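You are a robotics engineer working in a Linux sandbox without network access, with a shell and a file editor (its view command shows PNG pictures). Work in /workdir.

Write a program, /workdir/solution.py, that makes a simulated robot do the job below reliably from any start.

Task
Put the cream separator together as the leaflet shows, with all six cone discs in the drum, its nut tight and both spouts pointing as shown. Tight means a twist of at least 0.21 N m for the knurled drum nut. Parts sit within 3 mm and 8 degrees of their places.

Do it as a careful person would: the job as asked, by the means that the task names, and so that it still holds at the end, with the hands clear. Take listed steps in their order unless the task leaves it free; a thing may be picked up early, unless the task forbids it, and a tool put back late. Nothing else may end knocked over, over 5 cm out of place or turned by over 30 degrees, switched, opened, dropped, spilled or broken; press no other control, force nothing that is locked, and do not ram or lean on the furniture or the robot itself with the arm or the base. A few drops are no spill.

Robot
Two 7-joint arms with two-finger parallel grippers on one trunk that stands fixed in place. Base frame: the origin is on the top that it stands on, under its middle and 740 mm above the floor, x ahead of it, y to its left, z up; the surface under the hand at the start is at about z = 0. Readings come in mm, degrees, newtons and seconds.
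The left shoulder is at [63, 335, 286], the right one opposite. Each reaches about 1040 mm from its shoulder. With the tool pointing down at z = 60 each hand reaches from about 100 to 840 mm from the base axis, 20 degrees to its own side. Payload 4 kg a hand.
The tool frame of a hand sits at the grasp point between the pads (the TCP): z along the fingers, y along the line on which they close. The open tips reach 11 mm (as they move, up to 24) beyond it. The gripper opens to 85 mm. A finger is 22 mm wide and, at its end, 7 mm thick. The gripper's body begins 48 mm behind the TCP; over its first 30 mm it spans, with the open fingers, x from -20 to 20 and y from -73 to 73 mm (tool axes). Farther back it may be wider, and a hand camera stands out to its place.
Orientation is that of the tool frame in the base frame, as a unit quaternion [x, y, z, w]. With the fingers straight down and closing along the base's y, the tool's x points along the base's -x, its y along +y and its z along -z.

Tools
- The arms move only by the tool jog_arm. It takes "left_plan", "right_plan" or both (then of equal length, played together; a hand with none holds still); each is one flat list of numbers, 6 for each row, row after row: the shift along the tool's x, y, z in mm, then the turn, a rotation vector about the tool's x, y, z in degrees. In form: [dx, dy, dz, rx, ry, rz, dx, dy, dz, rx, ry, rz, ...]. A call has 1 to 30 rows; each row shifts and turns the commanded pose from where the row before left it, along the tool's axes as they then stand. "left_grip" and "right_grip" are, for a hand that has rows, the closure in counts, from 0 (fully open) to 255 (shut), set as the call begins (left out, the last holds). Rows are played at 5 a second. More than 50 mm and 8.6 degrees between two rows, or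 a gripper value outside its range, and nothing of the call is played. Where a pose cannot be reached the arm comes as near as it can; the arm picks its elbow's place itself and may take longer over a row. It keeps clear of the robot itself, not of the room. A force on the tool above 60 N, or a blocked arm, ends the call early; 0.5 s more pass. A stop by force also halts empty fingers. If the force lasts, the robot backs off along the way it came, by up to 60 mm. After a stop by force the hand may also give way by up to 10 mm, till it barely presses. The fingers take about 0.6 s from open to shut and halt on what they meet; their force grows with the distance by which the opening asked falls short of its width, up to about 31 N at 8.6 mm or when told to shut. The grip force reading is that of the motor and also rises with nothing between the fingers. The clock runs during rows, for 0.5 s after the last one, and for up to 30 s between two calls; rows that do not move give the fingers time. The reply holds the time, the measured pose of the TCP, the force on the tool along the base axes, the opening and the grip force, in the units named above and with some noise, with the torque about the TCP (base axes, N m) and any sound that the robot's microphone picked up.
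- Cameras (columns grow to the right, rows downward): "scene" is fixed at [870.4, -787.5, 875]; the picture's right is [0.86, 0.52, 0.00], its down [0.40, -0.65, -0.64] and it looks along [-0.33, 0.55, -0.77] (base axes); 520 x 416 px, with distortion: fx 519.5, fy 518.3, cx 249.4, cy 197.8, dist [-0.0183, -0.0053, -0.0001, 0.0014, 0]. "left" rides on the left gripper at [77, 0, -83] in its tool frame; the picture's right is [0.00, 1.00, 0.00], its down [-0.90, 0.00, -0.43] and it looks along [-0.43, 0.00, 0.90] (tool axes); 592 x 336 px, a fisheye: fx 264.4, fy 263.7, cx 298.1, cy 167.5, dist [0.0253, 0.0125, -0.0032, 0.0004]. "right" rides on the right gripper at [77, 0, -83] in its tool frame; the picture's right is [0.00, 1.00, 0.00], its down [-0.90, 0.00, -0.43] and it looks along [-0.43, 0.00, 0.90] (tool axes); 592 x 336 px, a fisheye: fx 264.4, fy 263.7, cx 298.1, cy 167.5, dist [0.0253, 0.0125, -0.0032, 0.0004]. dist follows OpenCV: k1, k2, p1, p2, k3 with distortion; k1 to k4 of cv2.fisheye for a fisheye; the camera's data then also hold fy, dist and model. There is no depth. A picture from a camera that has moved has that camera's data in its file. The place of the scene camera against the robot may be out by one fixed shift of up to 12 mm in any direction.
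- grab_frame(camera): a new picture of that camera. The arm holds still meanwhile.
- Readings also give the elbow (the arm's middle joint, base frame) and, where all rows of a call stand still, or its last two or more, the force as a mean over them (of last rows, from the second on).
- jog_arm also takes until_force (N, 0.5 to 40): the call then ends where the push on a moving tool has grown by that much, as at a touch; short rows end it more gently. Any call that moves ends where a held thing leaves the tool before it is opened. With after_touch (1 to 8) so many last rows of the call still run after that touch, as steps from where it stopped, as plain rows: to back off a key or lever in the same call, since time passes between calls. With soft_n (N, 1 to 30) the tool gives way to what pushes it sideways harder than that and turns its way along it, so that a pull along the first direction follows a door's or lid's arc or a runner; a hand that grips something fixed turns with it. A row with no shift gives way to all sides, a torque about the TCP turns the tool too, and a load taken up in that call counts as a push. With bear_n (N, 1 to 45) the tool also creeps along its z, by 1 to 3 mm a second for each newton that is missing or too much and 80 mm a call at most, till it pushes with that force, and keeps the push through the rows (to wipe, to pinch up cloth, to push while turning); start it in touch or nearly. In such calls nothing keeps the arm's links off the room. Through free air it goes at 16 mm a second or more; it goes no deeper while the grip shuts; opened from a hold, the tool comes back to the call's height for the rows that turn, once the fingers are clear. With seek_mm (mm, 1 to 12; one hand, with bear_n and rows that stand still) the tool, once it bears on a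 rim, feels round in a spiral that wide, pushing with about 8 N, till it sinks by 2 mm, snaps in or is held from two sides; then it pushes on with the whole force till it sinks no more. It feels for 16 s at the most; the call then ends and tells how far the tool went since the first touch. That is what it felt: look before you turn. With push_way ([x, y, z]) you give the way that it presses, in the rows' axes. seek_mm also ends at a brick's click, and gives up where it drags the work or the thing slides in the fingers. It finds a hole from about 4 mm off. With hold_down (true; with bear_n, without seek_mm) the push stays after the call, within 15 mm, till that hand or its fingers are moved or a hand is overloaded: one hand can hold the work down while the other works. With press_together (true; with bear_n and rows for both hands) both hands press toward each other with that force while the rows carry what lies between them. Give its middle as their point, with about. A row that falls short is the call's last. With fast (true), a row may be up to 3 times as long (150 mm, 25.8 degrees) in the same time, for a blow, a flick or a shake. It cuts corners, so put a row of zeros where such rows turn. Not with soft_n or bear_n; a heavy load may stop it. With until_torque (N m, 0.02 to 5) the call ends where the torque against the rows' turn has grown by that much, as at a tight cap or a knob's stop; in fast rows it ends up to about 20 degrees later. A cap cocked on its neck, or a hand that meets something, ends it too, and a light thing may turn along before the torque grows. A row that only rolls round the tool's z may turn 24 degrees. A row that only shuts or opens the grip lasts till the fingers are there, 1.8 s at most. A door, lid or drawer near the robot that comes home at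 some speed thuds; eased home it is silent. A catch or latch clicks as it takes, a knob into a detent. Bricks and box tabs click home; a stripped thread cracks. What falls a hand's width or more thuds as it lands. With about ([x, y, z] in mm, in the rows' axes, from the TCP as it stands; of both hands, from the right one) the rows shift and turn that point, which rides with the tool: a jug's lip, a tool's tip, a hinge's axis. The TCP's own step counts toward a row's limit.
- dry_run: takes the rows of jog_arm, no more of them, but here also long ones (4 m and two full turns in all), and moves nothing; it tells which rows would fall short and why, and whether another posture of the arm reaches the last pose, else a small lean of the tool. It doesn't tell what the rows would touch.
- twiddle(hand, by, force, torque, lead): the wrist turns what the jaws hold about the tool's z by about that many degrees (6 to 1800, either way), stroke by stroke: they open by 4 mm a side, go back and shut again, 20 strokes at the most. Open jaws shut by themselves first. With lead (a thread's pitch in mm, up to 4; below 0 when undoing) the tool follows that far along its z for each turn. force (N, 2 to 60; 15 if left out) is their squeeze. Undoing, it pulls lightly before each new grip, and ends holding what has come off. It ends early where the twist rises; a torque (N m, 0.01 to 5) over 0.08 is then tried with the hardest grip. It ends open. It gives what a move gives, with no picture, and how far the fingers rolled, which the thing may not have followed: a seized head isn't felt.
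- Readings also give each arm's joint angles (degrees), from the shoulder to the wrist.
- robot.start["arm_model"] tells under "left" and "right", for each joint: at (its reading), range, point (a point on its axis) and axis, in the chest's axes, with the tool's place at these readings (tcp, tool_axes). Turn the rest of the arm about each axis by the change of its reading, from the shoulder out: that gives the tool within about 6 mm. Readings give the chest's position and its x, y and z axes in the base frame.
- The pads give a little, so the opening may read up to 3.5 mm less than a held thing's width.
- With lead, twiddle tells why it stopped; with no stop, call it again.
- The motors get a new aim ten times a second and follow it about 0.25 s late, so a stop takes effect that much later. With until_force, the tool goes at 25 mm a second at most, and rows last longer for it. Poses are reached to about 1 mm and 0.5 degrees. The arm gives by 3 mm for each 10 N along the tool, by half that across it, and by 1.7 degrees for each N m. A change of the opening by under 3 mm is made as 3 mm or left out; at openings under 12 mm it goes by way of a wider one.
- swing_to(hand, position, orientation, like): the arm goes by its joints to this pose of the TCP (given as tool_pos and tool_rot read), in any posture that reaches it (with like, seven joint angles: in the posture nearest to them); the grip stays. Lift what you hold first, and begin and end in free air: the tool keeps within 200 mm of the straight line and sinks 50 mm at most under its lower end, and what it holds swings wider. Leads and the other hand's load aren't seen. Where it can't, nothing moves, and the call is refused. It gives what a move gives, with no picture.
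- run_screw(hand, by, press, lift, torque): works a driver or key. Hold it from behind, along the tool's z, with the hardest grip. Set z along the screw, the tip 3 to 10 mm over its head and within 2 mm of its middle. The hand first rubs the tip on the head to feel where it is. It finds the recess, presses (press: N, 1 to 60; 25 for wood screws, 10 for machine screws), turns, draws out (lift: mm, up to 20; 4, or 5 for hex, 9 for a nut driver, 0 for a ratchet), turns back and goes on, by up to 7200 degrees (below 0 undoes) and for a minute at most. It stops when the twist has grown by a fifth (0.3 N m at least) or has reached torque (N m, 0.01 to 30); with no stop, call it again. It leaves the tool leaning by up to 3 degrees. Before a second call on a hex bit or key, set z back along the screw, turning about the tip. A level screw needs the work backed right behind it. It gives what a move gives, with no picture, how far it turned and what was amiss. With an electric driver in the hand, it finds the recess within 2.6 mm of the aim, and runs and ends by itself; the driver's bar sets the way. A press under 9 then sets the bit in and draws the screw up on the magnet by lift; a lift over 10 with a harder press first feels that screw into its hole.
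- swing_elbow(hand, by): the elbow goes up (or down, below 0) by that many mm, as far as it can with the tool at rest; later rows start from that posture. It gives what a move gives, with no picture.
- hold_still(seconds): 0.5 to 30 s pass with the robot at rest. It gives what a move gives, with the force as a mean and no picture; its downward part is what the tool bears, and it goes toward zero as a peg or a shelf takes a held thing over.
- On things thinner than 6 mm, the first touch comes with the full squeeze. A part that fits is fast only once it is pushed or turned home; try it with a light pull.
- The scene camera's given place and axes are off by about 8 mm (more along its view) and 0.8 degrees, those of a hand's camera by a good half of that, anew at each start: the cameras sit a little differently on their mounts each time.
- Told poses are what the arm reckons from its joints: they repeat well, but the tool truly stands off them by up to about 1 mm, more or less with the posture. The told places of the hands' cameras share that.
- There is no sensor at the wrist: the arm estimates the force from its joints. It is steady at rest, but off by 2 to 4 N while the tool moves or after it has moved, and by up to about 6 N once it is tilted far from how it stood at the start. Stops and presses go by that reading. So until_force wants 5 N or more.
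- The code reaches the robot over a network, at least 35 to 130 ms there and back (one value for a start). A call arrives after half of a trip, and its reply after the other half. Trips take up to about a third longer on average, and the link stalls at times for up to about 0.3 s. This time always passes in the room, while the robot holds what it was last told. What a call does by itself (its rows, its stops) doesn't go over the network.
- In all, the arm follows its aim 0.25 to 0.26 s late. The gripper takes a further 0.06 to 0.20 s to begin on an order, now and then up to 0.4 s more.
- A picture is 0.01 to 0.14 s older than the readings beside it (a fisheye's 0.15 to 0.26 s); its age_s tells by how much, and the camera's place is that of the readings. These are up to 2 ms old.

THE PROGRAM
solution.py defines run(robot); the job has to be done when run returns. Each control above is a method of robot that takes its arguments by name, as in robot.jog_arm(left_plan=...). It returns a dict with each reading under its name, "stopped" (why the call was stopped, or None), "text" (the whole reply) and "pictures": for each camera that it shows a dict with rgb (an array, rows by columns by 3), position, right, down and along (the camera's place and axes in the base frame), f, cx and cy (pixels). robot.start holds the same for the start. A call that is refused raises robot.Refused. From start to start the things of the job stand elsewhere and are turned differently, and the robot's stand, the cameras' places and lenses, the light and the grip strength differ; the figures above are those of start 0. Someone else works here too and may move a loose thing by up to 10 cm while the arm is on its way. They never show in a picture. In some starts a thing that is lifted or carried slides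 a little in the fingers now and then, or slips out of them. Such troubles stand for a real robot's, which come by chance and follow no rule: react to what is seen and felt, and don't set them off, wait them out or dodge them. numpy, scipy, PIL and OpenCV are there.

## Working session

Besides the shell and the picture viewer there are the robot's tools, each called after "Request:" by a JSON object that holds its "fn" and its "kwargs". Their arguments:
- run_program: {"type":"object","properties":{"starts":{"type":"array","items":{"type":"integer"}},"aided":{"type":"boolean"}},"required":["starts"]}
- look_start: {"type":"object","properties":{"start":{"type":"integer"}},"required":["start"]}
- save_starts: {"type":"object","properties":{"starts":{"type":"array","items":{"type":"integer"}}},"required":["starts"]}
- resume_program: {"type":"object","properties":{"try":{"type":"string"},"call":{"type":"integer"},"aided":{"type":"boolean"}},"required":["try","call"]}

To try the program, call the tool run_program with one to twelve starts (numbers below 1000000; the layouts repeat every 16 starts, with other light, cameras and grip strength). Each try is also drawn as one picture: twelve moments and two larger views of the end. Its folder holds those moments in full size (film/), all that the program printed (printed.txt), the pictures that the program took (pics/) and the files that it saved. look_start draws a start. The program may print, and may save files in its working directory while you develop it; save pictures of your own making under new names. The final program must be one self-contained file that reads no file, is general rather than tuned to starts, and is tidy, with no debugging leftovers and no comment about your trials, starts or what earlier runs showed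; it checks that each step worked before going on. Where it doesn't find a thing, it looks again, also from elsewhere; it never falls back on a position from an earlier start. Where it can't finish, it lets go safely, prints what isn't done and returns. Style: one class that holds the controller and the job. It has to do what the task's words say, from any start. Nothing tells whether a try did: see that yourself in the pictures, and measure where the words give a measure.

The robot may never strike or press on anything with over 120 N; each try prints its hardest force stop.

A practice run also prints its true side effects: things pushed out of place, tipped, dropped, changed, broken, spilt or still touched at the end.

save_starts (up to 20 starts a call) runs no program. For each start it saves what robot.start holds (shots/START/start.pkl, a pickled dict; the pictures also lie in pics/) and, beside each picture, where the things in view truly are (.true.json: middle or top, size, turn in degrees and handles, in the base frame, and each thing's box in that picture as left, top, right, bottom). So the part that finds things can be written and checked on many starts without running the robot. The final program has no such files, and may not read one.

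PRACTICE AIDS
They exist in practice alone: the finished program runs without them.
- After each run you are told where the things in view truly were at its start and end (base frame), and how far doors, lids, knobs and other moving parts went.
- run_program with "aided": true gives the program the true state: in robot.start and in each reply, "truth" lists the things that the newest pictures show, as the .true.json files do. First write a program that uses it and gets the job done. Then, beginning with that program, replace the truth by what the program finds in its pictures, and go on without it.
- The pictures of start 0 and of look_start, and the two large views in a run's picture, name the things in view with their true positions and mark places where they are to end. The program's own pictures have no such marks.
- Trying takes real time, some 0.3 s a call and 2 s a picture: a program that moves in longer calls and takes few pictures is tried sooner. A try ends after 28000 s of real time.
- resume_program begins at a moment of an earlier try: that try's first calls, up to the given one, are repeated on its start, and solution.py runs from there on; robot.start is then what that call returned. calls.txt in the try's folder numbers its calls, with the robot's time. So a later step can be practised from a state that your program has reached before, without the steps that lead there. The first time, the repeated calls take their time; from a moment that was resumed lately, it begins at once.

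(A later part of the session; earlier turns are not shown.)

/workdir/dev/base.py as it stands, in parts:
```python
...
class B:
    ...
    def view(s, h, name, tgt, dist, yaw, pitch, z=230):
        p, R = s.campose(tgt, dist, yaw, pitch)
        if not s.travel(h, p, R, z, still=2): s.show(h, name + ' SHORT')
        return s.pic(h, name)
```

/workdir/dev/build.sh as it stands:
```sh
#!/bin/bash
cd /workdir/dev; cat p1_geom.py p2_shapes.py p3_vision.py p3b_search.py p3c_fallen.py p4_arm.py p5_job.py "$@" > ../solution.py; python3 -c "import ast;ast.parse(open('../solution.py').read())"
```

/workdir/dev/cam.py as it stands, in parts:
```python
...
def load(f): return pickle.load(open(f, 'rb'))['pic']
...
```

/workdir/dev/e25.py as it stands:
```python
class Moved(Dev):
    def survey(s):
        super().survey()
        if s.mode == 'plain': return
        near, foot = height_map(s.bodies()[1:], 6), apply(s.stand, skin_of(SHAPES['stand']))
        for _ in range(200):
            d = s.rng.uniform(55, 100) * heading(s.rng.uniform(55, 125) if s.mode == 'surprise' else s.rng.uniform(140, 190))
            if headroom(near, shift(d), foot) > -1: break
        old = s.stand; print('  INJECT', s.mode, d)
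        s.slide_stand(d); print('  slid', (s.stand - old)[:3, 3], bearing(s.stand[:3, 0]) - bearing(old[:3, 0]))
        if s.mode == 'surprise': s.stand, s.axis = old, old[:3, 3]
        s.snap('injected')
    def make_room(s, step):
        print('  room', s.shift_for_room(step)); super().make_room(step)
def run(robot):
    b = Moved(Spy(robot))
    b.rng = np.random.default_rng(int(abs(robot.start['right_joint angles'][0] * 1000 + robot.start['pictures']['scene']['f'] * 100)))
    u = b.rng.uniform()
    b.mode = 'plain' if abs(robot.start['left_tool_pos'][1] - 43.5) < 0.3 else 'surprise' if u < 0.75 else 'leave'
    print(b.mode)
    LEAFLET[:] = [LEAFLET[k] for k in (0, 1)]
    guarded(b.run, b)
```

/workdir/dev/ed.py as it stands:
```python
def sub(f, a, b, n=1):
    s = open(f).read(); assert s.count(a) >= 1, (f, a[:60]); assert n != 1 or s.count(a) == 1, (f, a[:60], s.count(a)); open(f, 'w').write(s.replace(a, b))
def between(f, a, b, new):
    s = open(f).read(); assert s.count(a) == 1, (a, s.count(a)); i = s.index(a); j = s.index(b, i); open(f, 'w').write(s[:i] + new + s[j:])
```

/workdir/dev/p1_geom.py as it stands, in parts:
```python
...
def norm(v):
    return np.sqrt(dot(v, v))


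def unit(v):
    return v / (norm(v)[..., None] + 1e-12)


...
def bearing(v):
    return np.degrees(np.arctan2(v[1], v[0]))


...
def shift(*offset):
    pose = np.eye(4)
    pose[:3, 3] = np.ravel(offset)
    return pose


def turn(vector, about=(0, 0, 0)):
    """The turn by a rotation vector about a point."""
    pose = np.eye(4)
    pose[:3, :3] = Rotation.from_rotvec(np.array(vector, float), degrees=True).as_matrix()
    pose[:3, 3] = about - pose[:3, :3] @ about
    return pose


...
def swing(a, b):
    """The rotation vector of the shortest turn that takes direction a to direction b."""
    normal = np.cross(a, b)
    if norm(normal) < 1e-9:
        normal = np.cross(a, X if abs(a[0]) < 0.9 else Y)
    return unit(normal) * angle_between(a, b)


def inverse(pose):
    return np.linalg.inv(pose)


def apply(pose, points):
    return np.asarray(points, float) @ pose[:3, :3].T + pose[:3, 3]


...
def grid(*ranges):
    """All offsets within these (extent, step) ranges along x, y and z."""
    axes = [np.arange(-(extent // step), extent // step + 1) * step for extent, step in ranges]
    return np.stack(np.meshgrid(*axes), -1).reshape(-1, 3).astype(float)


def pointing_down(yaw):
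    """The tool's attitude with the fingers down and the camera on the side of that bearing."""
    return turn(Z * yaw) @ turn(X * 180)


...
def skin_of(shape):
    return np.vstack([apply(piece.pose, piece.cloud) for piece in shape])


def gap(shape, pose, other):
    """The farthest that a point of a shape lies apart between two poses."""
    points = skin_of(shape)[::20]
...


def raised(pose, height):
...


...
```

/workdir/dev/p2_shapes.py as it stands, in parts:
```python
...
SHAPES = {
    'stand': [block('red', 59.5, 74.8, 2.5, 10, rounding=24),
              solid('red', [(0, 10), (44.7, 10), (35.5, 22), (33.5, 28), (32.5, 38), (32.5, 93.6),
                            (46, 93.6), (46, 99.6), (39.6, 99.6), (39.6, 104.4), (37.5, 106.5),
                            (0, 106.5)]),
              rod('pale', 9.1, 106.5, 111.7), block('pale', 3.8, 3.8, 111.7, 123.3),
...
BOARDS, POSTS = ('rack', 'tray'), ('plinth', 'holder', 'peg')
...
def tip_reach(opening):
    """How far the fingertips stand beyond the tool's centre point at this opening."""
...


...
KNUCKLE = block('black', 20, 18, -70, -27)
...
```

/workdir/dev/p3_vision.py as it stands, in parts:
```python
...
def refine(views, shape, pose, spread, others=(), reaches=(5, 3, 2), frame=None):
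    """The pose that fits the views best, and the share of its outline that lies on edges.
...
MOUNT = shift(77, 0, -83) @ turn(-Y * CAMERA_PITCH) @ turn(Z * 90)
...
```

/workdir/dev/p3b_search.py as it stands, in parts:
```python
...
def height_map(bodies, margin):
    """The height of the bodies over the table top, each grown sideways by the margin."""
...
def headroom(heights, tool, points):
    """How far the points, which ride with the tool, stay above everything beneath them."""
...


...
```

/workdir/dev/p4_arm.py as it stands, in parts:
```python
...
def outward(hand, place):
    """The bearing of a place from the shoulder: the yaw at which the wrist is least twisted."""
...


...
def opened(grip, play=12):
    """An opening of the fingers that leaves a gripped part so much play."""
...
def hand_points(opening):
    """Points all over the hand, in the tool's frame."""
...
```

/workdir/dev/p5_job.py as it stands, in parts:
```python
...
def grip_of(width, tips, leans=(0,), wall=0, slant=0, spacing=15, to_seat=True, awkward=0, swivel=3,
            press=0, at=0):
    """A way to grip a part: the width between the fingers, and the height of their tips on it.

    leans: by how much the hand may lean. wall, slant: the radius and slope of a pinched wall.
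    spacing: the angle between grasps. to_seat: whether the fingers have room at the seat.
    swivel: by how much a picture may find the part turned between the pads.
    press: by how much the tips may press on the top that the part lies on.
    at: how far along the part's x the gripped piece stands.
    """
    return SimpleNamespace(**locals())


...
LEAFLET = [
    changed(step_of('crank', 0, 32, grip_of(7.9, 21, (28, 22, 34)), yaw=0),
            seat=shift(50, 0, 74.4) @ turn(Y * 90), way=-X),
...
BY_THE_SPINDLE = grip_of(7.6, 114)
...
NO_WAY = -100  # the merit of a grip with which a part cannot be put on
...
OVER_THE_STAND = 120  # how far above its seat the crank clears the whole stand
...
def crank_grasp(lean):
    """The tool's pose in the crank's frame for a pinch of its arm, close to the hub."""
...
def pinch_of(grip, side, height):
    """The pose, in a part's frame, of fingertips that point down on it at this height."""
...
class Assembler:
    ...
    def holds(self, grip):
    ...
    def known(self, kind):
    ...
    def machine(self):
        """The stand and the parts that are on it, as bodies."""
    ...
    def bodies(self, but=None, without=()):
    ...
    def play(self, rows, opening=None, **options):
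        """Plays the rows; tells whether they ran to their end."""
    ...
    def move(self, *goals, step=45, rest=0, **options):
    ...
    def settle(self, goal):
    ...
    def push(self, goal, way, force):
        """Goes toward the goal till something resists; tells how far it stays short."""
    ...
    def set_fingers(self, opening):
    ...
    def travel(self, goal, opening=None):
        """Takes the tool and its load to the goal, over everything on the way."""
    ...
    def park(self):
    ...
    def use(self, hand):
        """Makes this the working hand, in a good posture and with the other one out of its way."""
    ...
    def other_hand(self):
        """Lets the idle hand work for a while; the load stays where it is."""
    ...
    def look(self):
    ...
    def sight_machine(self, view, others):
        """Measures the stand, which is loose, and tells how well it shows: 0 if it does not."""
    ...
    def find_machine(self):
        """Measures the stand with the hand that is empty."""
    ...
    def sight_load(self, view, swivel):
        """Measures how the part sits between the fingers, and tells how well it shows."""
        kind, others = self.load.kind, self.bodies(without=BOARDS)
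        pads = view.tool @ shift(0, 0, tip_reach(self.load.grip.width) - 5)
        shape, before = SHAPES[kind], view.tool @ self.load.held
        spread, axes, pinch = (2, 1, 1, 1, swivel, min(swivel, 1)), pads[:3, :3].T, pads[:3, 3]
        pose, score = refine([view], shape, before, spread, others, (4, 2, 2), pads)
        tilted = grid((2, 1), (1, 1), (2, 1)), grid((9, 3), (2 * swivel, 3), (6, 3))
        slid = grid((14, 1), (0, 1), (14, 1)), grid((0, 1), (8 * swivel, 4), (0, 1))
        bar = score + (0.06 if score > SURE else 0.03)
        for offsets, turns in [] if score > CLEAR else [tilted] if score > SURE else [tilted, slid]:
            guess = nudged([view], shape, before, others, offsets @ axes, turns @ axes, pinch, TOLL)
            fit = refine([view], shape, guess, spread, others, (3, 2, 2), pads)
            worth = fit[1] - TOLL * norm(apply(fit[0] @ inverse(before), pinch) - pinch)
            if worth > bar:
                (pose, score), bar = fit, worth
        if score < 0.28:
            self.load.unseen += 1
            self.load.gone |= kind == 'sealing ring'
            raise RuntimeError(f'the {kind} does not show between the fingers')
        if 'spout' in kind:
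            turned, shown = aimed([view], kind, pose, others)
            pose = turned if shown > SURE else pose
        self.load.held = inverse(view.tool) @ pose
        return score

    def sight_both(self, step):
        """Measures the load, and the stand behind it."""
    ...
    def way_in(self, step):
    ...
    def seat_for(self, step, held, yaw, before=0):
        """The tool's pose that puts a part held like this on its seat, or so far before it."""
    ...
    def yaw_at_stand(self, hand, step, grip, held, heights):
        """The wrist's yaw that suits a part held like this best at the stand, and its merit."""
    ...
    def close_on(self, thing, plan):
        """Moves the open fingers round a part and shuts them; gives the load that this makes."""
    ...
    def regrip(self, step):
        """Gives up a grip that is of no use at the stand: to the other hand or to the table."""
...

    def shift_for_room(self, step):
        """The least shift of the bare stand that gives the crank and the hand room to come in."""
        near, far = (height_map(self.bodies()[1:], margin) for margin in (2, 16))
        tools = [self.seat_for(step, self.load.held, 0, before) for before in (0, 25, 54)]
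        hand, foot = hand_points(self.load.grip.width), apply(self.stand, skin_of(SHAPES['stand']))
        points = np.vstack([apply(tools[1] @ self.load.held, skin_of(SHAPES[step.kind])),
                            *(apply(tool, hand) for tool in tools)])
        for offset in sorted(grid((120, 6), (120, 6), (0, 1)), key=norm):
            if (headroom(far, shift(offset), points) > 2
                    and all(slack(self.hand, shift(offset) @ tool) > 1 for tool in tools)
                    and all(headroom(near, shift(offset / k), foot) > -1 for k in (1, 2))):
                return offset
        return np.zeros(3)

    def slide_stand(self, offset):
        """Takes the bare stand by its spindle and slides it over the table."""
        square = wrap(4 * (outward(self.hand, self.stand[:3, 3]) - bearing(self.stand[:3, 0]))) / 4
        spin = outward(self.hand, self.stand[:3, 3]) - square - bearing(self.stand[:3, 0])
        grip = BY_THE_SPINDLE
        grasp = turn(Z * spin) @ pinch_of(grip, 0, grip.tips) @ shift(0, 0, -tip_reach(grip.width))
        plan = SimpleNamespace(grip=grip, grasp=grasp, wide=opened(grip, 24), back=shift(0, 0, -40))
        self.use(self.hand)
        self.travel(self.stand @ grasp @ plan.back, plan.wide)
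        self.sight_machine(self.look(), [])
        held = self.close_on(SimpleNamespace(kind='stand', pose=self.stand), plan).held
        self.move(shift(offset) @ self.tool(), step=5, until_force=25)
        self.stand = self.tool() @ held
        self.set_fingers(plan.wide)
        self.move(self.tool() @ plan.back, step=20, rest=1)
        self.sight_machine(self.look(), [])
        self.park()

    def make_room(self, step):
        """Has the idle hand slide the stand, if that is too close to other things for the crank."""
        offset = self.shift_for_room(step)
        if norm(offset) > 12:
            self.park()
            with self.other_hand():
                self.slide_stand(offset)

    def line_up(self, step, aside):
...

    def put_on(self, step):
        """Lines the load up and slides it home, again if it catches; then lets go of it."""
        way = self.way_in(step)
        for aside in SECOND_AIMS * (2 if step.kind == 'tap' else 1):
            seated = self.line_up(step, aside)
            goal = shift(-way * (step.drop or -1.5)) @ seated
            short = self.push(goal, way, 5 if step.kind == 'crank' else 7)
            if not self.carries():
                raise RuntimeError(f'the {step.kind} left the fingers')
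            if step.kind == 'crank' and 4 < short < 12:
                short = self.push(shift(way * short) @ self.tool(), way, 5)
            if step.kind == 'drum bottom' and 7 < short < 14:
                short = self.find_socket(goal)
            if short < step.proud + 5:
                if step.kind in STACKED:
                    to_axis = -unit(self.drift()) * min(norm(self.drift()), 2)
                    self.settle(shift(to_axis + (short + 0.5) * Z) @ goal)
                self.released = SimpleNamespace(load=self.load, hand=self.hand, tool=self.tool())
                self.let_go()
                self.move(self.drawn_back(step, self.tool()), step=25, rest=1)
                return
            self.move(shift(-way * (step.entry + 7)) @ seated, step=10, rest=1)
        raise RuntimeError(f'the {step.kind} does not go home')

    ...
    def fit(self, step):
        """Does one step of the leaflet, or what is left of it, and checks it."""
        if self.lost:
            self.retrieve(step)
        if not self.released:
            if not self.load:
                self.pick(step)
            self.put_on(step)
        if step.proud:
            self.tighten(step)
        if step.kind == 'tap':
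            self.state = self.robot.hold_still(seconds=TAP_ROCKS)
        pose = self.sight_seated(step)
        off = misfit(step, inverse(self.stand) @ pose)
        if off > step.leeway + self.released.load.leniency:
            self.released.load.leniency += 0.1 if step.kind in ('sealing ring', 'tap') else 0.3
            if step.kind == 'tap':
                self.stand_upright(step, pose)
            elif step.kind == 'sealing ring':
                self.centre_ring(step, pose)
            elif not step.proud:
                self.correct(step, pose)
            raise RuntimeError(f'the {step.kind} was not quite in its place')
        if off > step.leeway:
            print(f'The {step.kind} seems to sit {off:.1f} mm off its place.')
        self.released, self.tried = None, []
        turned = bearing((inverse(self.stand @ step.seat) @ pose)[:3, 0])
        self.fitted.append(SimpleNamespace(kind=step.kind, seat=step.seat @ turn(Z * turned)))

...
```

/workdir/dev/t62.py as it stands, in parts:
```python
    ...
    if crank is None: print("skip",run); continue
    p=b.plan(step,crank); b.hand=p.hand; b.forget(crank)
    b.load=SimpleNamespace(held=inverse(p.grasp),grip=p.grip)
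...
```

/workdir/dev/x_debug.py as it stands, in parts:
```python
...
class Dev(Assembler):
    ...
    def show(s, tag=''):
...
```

```bash
cd /workdir/dev; export OMP_NUM_THREADS=1 OPENBLAS_NUM_THREADS=1; grep -h -A1 'held.* 1[89][0-9]\.[0-9]*\]$\|held.* 1[89][0-9]\. \]$' ../runs/059_start*/log.txt | grep '^  stand' | cut -c1-80; python3 pv.py 059_start190 49 104 059_start191:51 059_start198:60 059_start192:49 059_start204:72 full
```

```text
  stand 0.47 d [ 0.3 -0.4  0.1] drift [0. 0.] yaw 90.0 []
  stand 0.38 d [-1.2  0.6 -1.3] drift [-0.7  0.4] yaw 96.1 []
  stand 0.43 d [-0.1  0.5  0. ] drift [-0.1  0.3] yaw 85.7 []
  stand 0.41 d [ 0.1 -0.3  0.1] drift [ 0.1 -0.1] yaw 95.0 []
  stand 0.56 d [-0.2 -0.2 -0. ] drift [-0.1 -0.1] yaw 90.7 []
  stand 0.50 d [ 1.3  0.5 -0. ] drift [0.8 0.3] yaw 90.7 []
  stand 0.55 d [0.1 5.  0. ] drift [0. 0.] yaw 89.4 []
  stand 0.50 d [-1.1  0.4 -0. ] drift [-0.6  0.2] yaw 89.7 []
  stand 0.51 d [-0.7 -0.7 -0.1] drift [ 1.3 -0.5] yaw 89.9 []
  stand 0.54 d [-0.3  5.2  0.3] drift [0. 0.] yaw 90.1 []
  stand 0.43 d [ 0.2  1.3 -0.1] drift [0.1 0.8] yaw 93.6 []
  stand 0.42 d [-0.7 -0.  -0.1] drift [-0.4 -0. ] yaw 83.0 []
  stand 0.46 d [-2.1  3.2 -0.9] drift [-1.3  1.9] yaw 104.1 []
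  stand 0.49 d [ 0.5 -0.8  0.2] drift [ 0.3 -0.5] yaw 86.7 []
  stand 0.45 d [-0.5 -0.8 -0. ] drift [-0.3 -0.5] yaw 86.1 []
```

View /workdir/v/a.png

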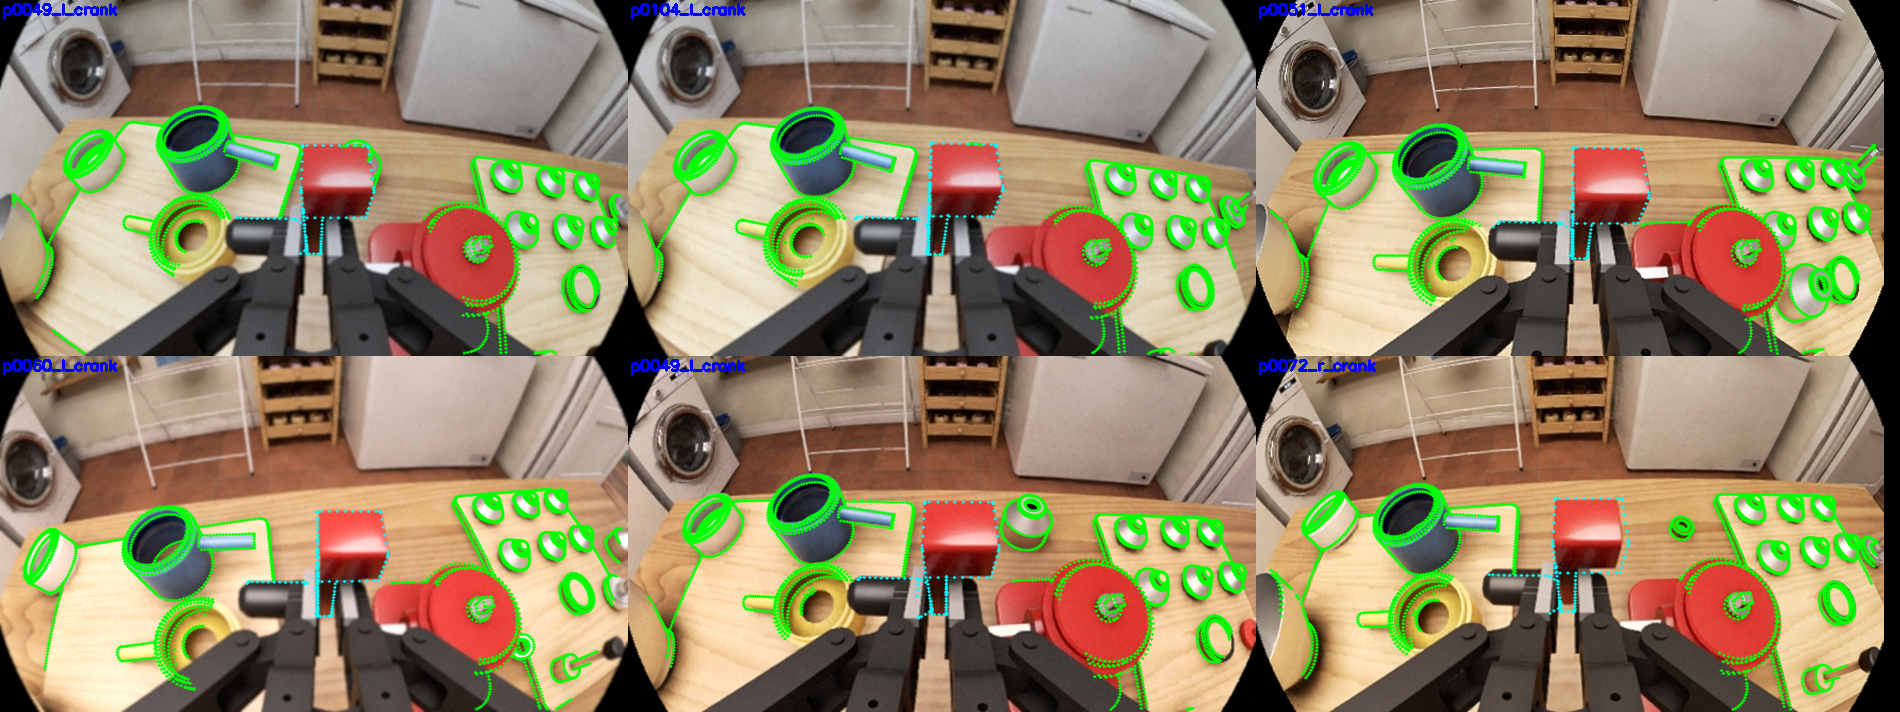

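```bash
cd /workdir/dev; export OMP_NUM_THREADS=1 OPENBLAS_NUM_THREADS=1; cat > /tmp/e.py <<'EOF'
import sys; sys.path.insert(0,'/workdir/dev')
from ed import *
f='/workdir/dev/p5_job.py'
between(f,"    def shift_for_room(self, step):","    def put_on(self, step):",'''    def shift_for_room(self, step):
        """The least shift of the bare stand that gives the crank and a hand room to come in."""
        grip, around = step.grips[0], self.bodies(self.known('crank'))[1:]
        near, far = (height_map(around, margin) for margin in (2, 16))
        held, foot = inverse(crank_grasp(max(grip.leans))), apply(self.stand, skin_of(SHAPES['stand']))
        tools = [self.seat_for(step, held, 0, before) for before in (0, 25, 54)]
        points = np.vstack([apply(tools[1] @ held, skin_of(SHAPES['crank'])),
                            *(apply(tool, hand_points(grip.width)) for tool in tools)])
        for offset in sorted(grid((120, 6), (120, 6), (0, 1)), key=norm):
            if (headroom(far, shift(offset), points) > 2
                    and all(headroom(near, shift(offset / k), foot) > -1 for k in (1, 2))):
                return offset
        return np.zeros(3)

    def shift_stand(self, offset):
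        """Takes the bare stand by its square spindle and carries it just above the table."""
        grip, spin = BY_THE_SPINDLE, outward(self.hand, self.stand[:3, 3]) - bearing(self.stand[:3, 0])
        grasp = (turn(Z * 90 * round(spin / 90)) @ pinch_of(grip, 0, grip.tips)
                 @ shift(0, 0, -tip_reach(grip.width)))
        plan = SimpleNamespace(grip=grip, grasp=grasp, wide=opened(grip, 24), back=shift(0, 0, -40))
        self.use(self.hand)
        self.travel(self.stand @ grasp @ plan.back, plan.wide)
        self.sight_machine(self.look(), [])
        held = self.close_on(SimpleNamespace(kind='stand', pose=self.stand), plan).held
        low = self.tool()
        if self.move(raised(low, 12), step=4, rest=1) and self.holds(grip):
            self.move(shift(offset + 12 * Z) @ low, step=8, rest=1)
        self.move(raised(self.tool(), (low - self.tool())[2, 3]), step=3, rest=1)
        self.stand = self.tool() @ held
        self.set_fingers(plan.wide)
        self.move(self.tool() @ plan.back, step=20, rest=1)
        self.sight_machine(self.look(), [])

    def make_room(self, step):
        """Has the idle hand shift the stand, if that is too close to other things for the crank."""
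        offset = self.shift_for_room(step)
        if norm(offset) > 12:
            self.park()
            with self.other_hand():
                self.shift_stand(offset)
                self.park()
            raise RuntimeError('the stand needed more room')

    def check_grip(self, step):
        """Gives the wrist's yaw for putting the load on; a grip that allows none is given up."""
        heights = height_map(self.bodies()[len(self.machine()):], 4)
        merit, yaw = self.yaw_at_stand(self.hand, step, self.load.grip, self.load.held, heights)
        if merit == NO_WAY:
            self.regrip(step)
            raise RuntimeError(f'the {step.kind} needed another grip')
        return yaw

    def lower_crank(self, goal):
        """Brings the crank down beside the stand by touch, as the hand hides what is below."""
        self.travel(raised(goal, OVER_THE_STAND))
        if self.push(goal, -Z, 10) > 4:
            self.move(raised(goal, OVER_THE_STAND), step=20)
            self.find_machine()
            raise RuntimeError('the crank met something on its way down')

    def line_up(self, step, aside):
        """Brings the load just before its guide; gives the tool's pose with the load seated.

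        aside: an offset across the way in, along the camera's view and square to it.
        """
        yaw = self.check_grip(step)

        def ready(before=step.entry + 7):
            tool = self.seat_for(step, self.load.held, yaw, before)
            square = unit(np.cross(self.way_in(step), (tool @ MOUNT)[:3, 2]))
            return shift(aside[0] * np.cross(square, self.way_in(step)) + aside[1] * square) @ tool

        if np.abs(ready() - self.tool()).max() > 6:
            (self.lower_crank if step.kind == 'crank' else self.travel)(ready(step.entry + 15))
        for _ in range(4):
            before = ready()
            self.sight_both(step)
            if step.kind == 'crank':
                self.check_grip(step)
            self.settle(ready())
            if gap([KNUCKLE], before, ready()) < 2.5:
                break
        return ready(0)

''')
sub(f,"""        if not self.released:
            if not self.load:
""","""        if not self.released:
            if step.kind == 'crank':
                self.make_room(step)
            if not self.load:
""")
sub(f,"""            press=0, at=0):""","""            rock=1, press=0, at=0):""")
sub(f,"""    swivel: by how much a picture may find the part turned between the pads.
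""","""    swivel, rock: by how much a picture may find the part turned between the pads, and against them.
""")
sub(f,"grip_of(7.9, 21, (28, 22, 34)), yaw=0)","grip_of(7.9, 21, (28, 22, 34), rock=0.05), yaw=0)")
sub(f,"""        spread, axes, pinch = (2, 1, 1, 1, swivel, min(swivel, 1)), pads[:3, :3].T, pads[:3, 3]
        pose, score = refine([view], shape, before, spread, others, (4, 2, 2), pads)
        tilted = grid((2, 1), (1, 1), (2, 1)), grid((9, 3), (2 * swivel, 3), (6, 3))
""","""        spread, axes, pinch = (2, 1, 1, rock, swivel, min(swivel, rock)), pads[:3, :3].T, pads[:3, 3]
        if rock < 1:
            before = turn(swing(before[:3, 2], axes[1] * np.sign(before[:3, 2] @ axes[1])), pinch) @ before
        pose, score = refine([view], shape, before, spread, others, (4, 2, 2), pads)
        tilted = grid((2, 1), (1, 1), (2, 1)), grid((9 * rock, 3), (2 * swivel, 3), (6 * rock, 3))
""")
sub(f,"""        kind, others = self.load.kind, self.bodies(without=BOARDS)
        pads =""","""        kind, rock, others = self.load.kind, self.load.grip.rock, self.bodies(without=BOARDS)
        pads =""")
EOF
python3 /tmp/e.py; python3 - <<'EOF'
exec(''.join(open('/workdir/dev/'+f).read() for f in ('p1_geom.py','p2_shapes.py','p3_vision.py','p3b_search.py','p3c_fallen.py','p4_arm.py','p5_job.py')))
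print(inverse(crank_grasp(28)).round(2))
EOF
grep -n "def align" -A22 p3_vision.py; awk 'length>100 {print FILENAME": "FNR": "length}' p5_job.py
```

```text
[[-0.88 -0.47 -0.   29.4 ]
 [ 0.    0.   -1.   20.9 ]
 [ 0.47 -0.88 -0.    9.19]
 [ 0.    0.    0.    1.  ]]
72:def align(rows, edges, reach, spread, wanted):
73-    """The step that lays the outline on its edges, drawn toward wanted within spread."""
74-    offsets = np.vstack([e.offsets for e in edges])
75-    strength = np.vstack([e.strength for e in edges])
76-    prior = np.diag(1 / np.square(spread))
77-    step = np.zeros(rows.shape[1])
78-    for width in np.geomspace(max(reach / 2, 0.7), 0.7, 8):
79-        miss = offsets - (rows @ step)[:, None]
80-        weights = strength * np.exp(-0.5 * (miss / width) ** 2)
81-        total = weights.sum(1)
82-        aim = (weights * offsets).sum(1) / (total + 1e-9)
83-        weighted = rows.T * total / (total + 0.3) / (2 + width) ** 2
84-        step = np.linalg.solve(weighted @ rows + prior, weighted @ aim + prior @ wanted)
85-    support = (strength * np.exp(-0.5 * (offsets - (rows @ step)[:, None]) ** 2 / 0.8 ** 2)).max(1)
86-    return step, support
87-
88-
89-def refine(views, shape, pose, spread, others=(), reaches=(5, 3, 2), frame=None):
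90-    """The pose that fits the views best, and the share of its outline that lies on edges.
91-
92-    spread tells how far it is likely to be off: along the frame's x, y, z and about them.
93-    """
94-    frame = shift(apply(pose, shape[0].middle)) if frame is None else frame
p5_job.py: 695: 101
p5_job.py: 697: 107
p5_job.py: 1090: 103
p5_job.py: 1102: 103
```

```bash
cd /workdir/dev; export OMP_NUM_THREADS=1 OPENBLAS_NUM_THREADS=1; cat > /tmp/e.py <<'EOF'
import sys; sys.path.insert(0,'/workdir/dev')
from ed import *
f='/workdir/dev/p5_job.py'
sub(f,"""            rock=1, press=0, at=0):""","""            press=0, at=0):""")
sub(f,"""    swivel, rock: by how much a picture may find the part turned between the pads, and against them.
""","""    swivel: by how much a picture may find the part turned between the pads.
""")
sub(f,"grip_of(7.9, 21, (28, 22, 34), rock=0.05), yaw=0)","grip_of(7.9, 21, (28, 22, 34)), yaw=0)")
between(f,"        kind, rock, others = self.load.kind","        pose, score = refine([view], shape, before, spread, others, (4, 2, 2), pads)","""        kind, others = self.load.kind, self.bodies(without=BOARDS)
        pads = view.tool @ shift(0, 0, tip_reach(self.load.grip.width) - 5)
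        shape, before = SHAPES[kind], view.tool @ self.load.held
        axes, pinch, rock = pads[:3, :3].T, pads[:3, 3], 1
        if kind == 'crank' and self.load.grip.to_seat:
            # Its flat arm can slide and swivel between the pads, but it stays square to them.
            before, rock = turn(swing(before[:3, 2], -axes[1]), pinch) @ before, 0.05
        spread = (2, 1, 1, rock, swivel, min(swivel, rock))
""")
sub(f,"""        held, foot = inverse(crank_grasp(max(grip.leans))), apply(self.stand, skin_of(SHAPES['stand']))
""","""        held = inverse(crank_grasp(max(grip.leans)))
""")
sub(f,"""        for offset in sorted(grid((120, 6), (120, 6), (0, 1)), key=norm):
""","""        foot = apply(self.stand, skin_of(SHAPES['stand']))
        for offset in sorted(grid((120, 6), (120, 6), (0, 1)), key=norm):
""")
sub(f,"""        grip, spin = BY_THE_SPINDLE, outward(self.hand, self.stand[:3, 3]) - bearing(self.stand[:3, 0])
        grasp = (turn(Z * 90 * round(spin / 90)) @ pinch_of(grip, 0, grip.tips)
                 @ shift(0, 0, -tip_reach(grip.width)))
""","""        quarters = round((outward(self.hand, self.stand[:3, 3]) - bearing(self.stand[:3, 0])) / 90)
        grip = BY_THE_SPINDLE
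        grasp = shift(0, 0, grip.tips + tip_reach(grip.width)) @ pointing_down(90 * quarters)
""")
f='/workdir/dev/e25.py'
sub(f,"""            if headroom(near, shift(d), foot) > -1: break
""","""            if headroom(near, shift(d), foot) > -1: break
        else: print('  no free place'); return
""")
sub(f,"s.slide_stand(d);","s.shift_stand(d); s.park();")
sub(f,"""    def make_room(""","""    def play(s, rows, opening=None, **o):
        r = super().play(rows, opening, **o)
        if s.verbose: s.show(f'row F {s.state[s.hand + "_force"]} T {s.state[s.hand + "_wrist_torque"]}')
        return r
    verbose = False
    def shift_stand(s, d):
        s.verbose = True
        try: super().shift_stand(d)
        finally: s.verbose = False
    def make_room(""")
sub(f,"'plain' if abs(robot.start['left_tool_pos'][1] - 43.5) < 0.3 else 'surprise' if u < 0.75 else 'leave'","'surprise' if u < 0.75 else 'leave'")
EOF
python3 /tmp/e.py; awk 'length>100 {print FILENAME": "FNR": "length}' p5_job.py; sed -i 's/^    b=world(run); step=LEAFLET\[0\]; crank=b.known(.crank.)$/&/; s/^    p=b.plan(step,crank); b.hand=p.hand; b.forget(crank)/    p=b.plan(step,crank)/; /b.load=SimpleNamespace/d' t62.py; python3 t62.py | sort -n | awk 'length>40 || !/\[0. 0.\]/' ; ./build.sh x_debug.py e25.py
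```

```text
0 112 left [0. 0.] [  0. -60.] [  0. -84.] [  0. -78.] [ 66. -36.] [  0. -18.] 0.4
skip /workdir/runs/046_start107
1 113 left [0. 0.] [  0. -54.] [  0. -78.] [  0. -72.] [  0. -30.] [-6. -6.] 0.3
2 114 left [0. 0.] [-18. -66.] [-24. -84.] [ -6. -78.] [  0. -30.] [ -6. -24.] 0.4
3 115 left [0. 0.] [ 12. -24.] [ 24. -54.] [ 24. -48.] [  6. -18.] [0. 0.] 0.2
4 116 left [0. 0.] [  0. -54.] [  0. -84.] [  0. -72.] [  0. -30.] [  0. -12.] 0.3
5 117 left [0. 0.] [  0. -60.] [  0. -84.] [  0. -78.] [  0. -36.] [  0. -12.] 0.4
6 102 left [ 0. -6.] [  0. -66.] [ 30. -90.] [  0. -84.] [ 48. -42.] [  0. -24.] 0.5
6 182 left [ 0. -6.] 0.0
7 103 left [0. 0.] [  0. -30.] [  0. -54.] [  0. -48.] [0. 0.] [0. 0.] 0.2
8 104 right [0. 0.] [  0. -42.] [  0. -66.] [-24. -54.] [  0. -12.] [0. 0.] 0.2
9 105 left [0. 0.] [  0. -42.] [  0. -66.] [  0. -60.] [  0. -18.] [0. 0.] 0.2
10 106 left [0. 0.] [  0. -48.] [-24. -66.] [-12. -60.] [ -6. -12.] [ 0. -6.] 0.3
11 123 left [0. 0.] [  0. -60.] [  0. -84.] [  0. -78.] [  0. -36.] [  0. -12.] 0.4
12 108 left [0. 0.] [  0. -54.] [  0. -78.] [  0. -72.] [  0. -24.] [-12.  -6.] 0.3
13 109 left [0. 0.] [  0. -66.] [  0. -90.] [  0. -84.] [ 30. -42.] [  0. -18.] 0.4
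13 125 right [ 0. -6.] 0.0
14 110 left [0. 0.] [  0. -54.] [-18. -72.] [  0. -66.] [  0. -18.] [  0. -12.] 0.3
15 111 left [0. 0.] [  0. -66.] [  0. -90.] [  0. -84.] [  0. -42.] [  0. -18.] 0.4
```

```bash
cd /workdir/dev; cat e25.py; wc -l ../solution.py
```

```text
class Moved(Dev):
    def survey(s):
        super().survey()
        if s.mode == 'plain': return
        near, foot = height_map(s.bodies()[1:], 6), apply(s.stand, skin_of(SHAPES['stand']))
        for _ in range(200):
            d = s.rng.uniform(55, 100) * heading(s.rng.uniform(55, 125) if s.mode == 'surprise' else s.rng.uniform(140, 190))
            if headroom(near, shift(d), foot) > -1: break
        else: print('  no free place'); return
        old = s.stand; print('  INJECT', s.mode, d)
        s.shift_stand(d); s.park(); print('  slid', (s.stand - old)[:3, 3], bearing(s.stand[:3, 0]) - bearing(old[:3, 0]))
        if s.mode == 'surprise': s.stand, s.axis = old, old[:3, 3]
        s.snap('injected')
    def play(s, rows, opening=None, **o):
        r = super().play(rows, opening, **o)
        if s.verbose: s.show(f'row F {s.state[s.hand + "_force"]} T {s.state[s.hand + "_wrist_torque"]}')
        return r
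    verbose = False
    def shift_stand(s, d):
        s.verbose = True
        try: super().shift_stand(d)
        finally: s.verbose = False
    def make_room(s, step):
        print('  room', s.shift_for_room(step)); super().make_room(step)
def run(robot):
    b = Moved(Spy(robot))
    b.rng = np.random.default_rng(int(abs(robot.start['right_joint angles'][0] * 1000 + robot.start['pictures']['scene']['f'] * 100)))
    u = b.rng.uniform()
    b.mode = 'surprise' if u < 0.75 else 'leave'
    print(b.mode)
    LEAFLET[:] = [LEAFLET[k] for k in (0, 1)]
    guarded(b.run, b)
2590 ../solution.py
```

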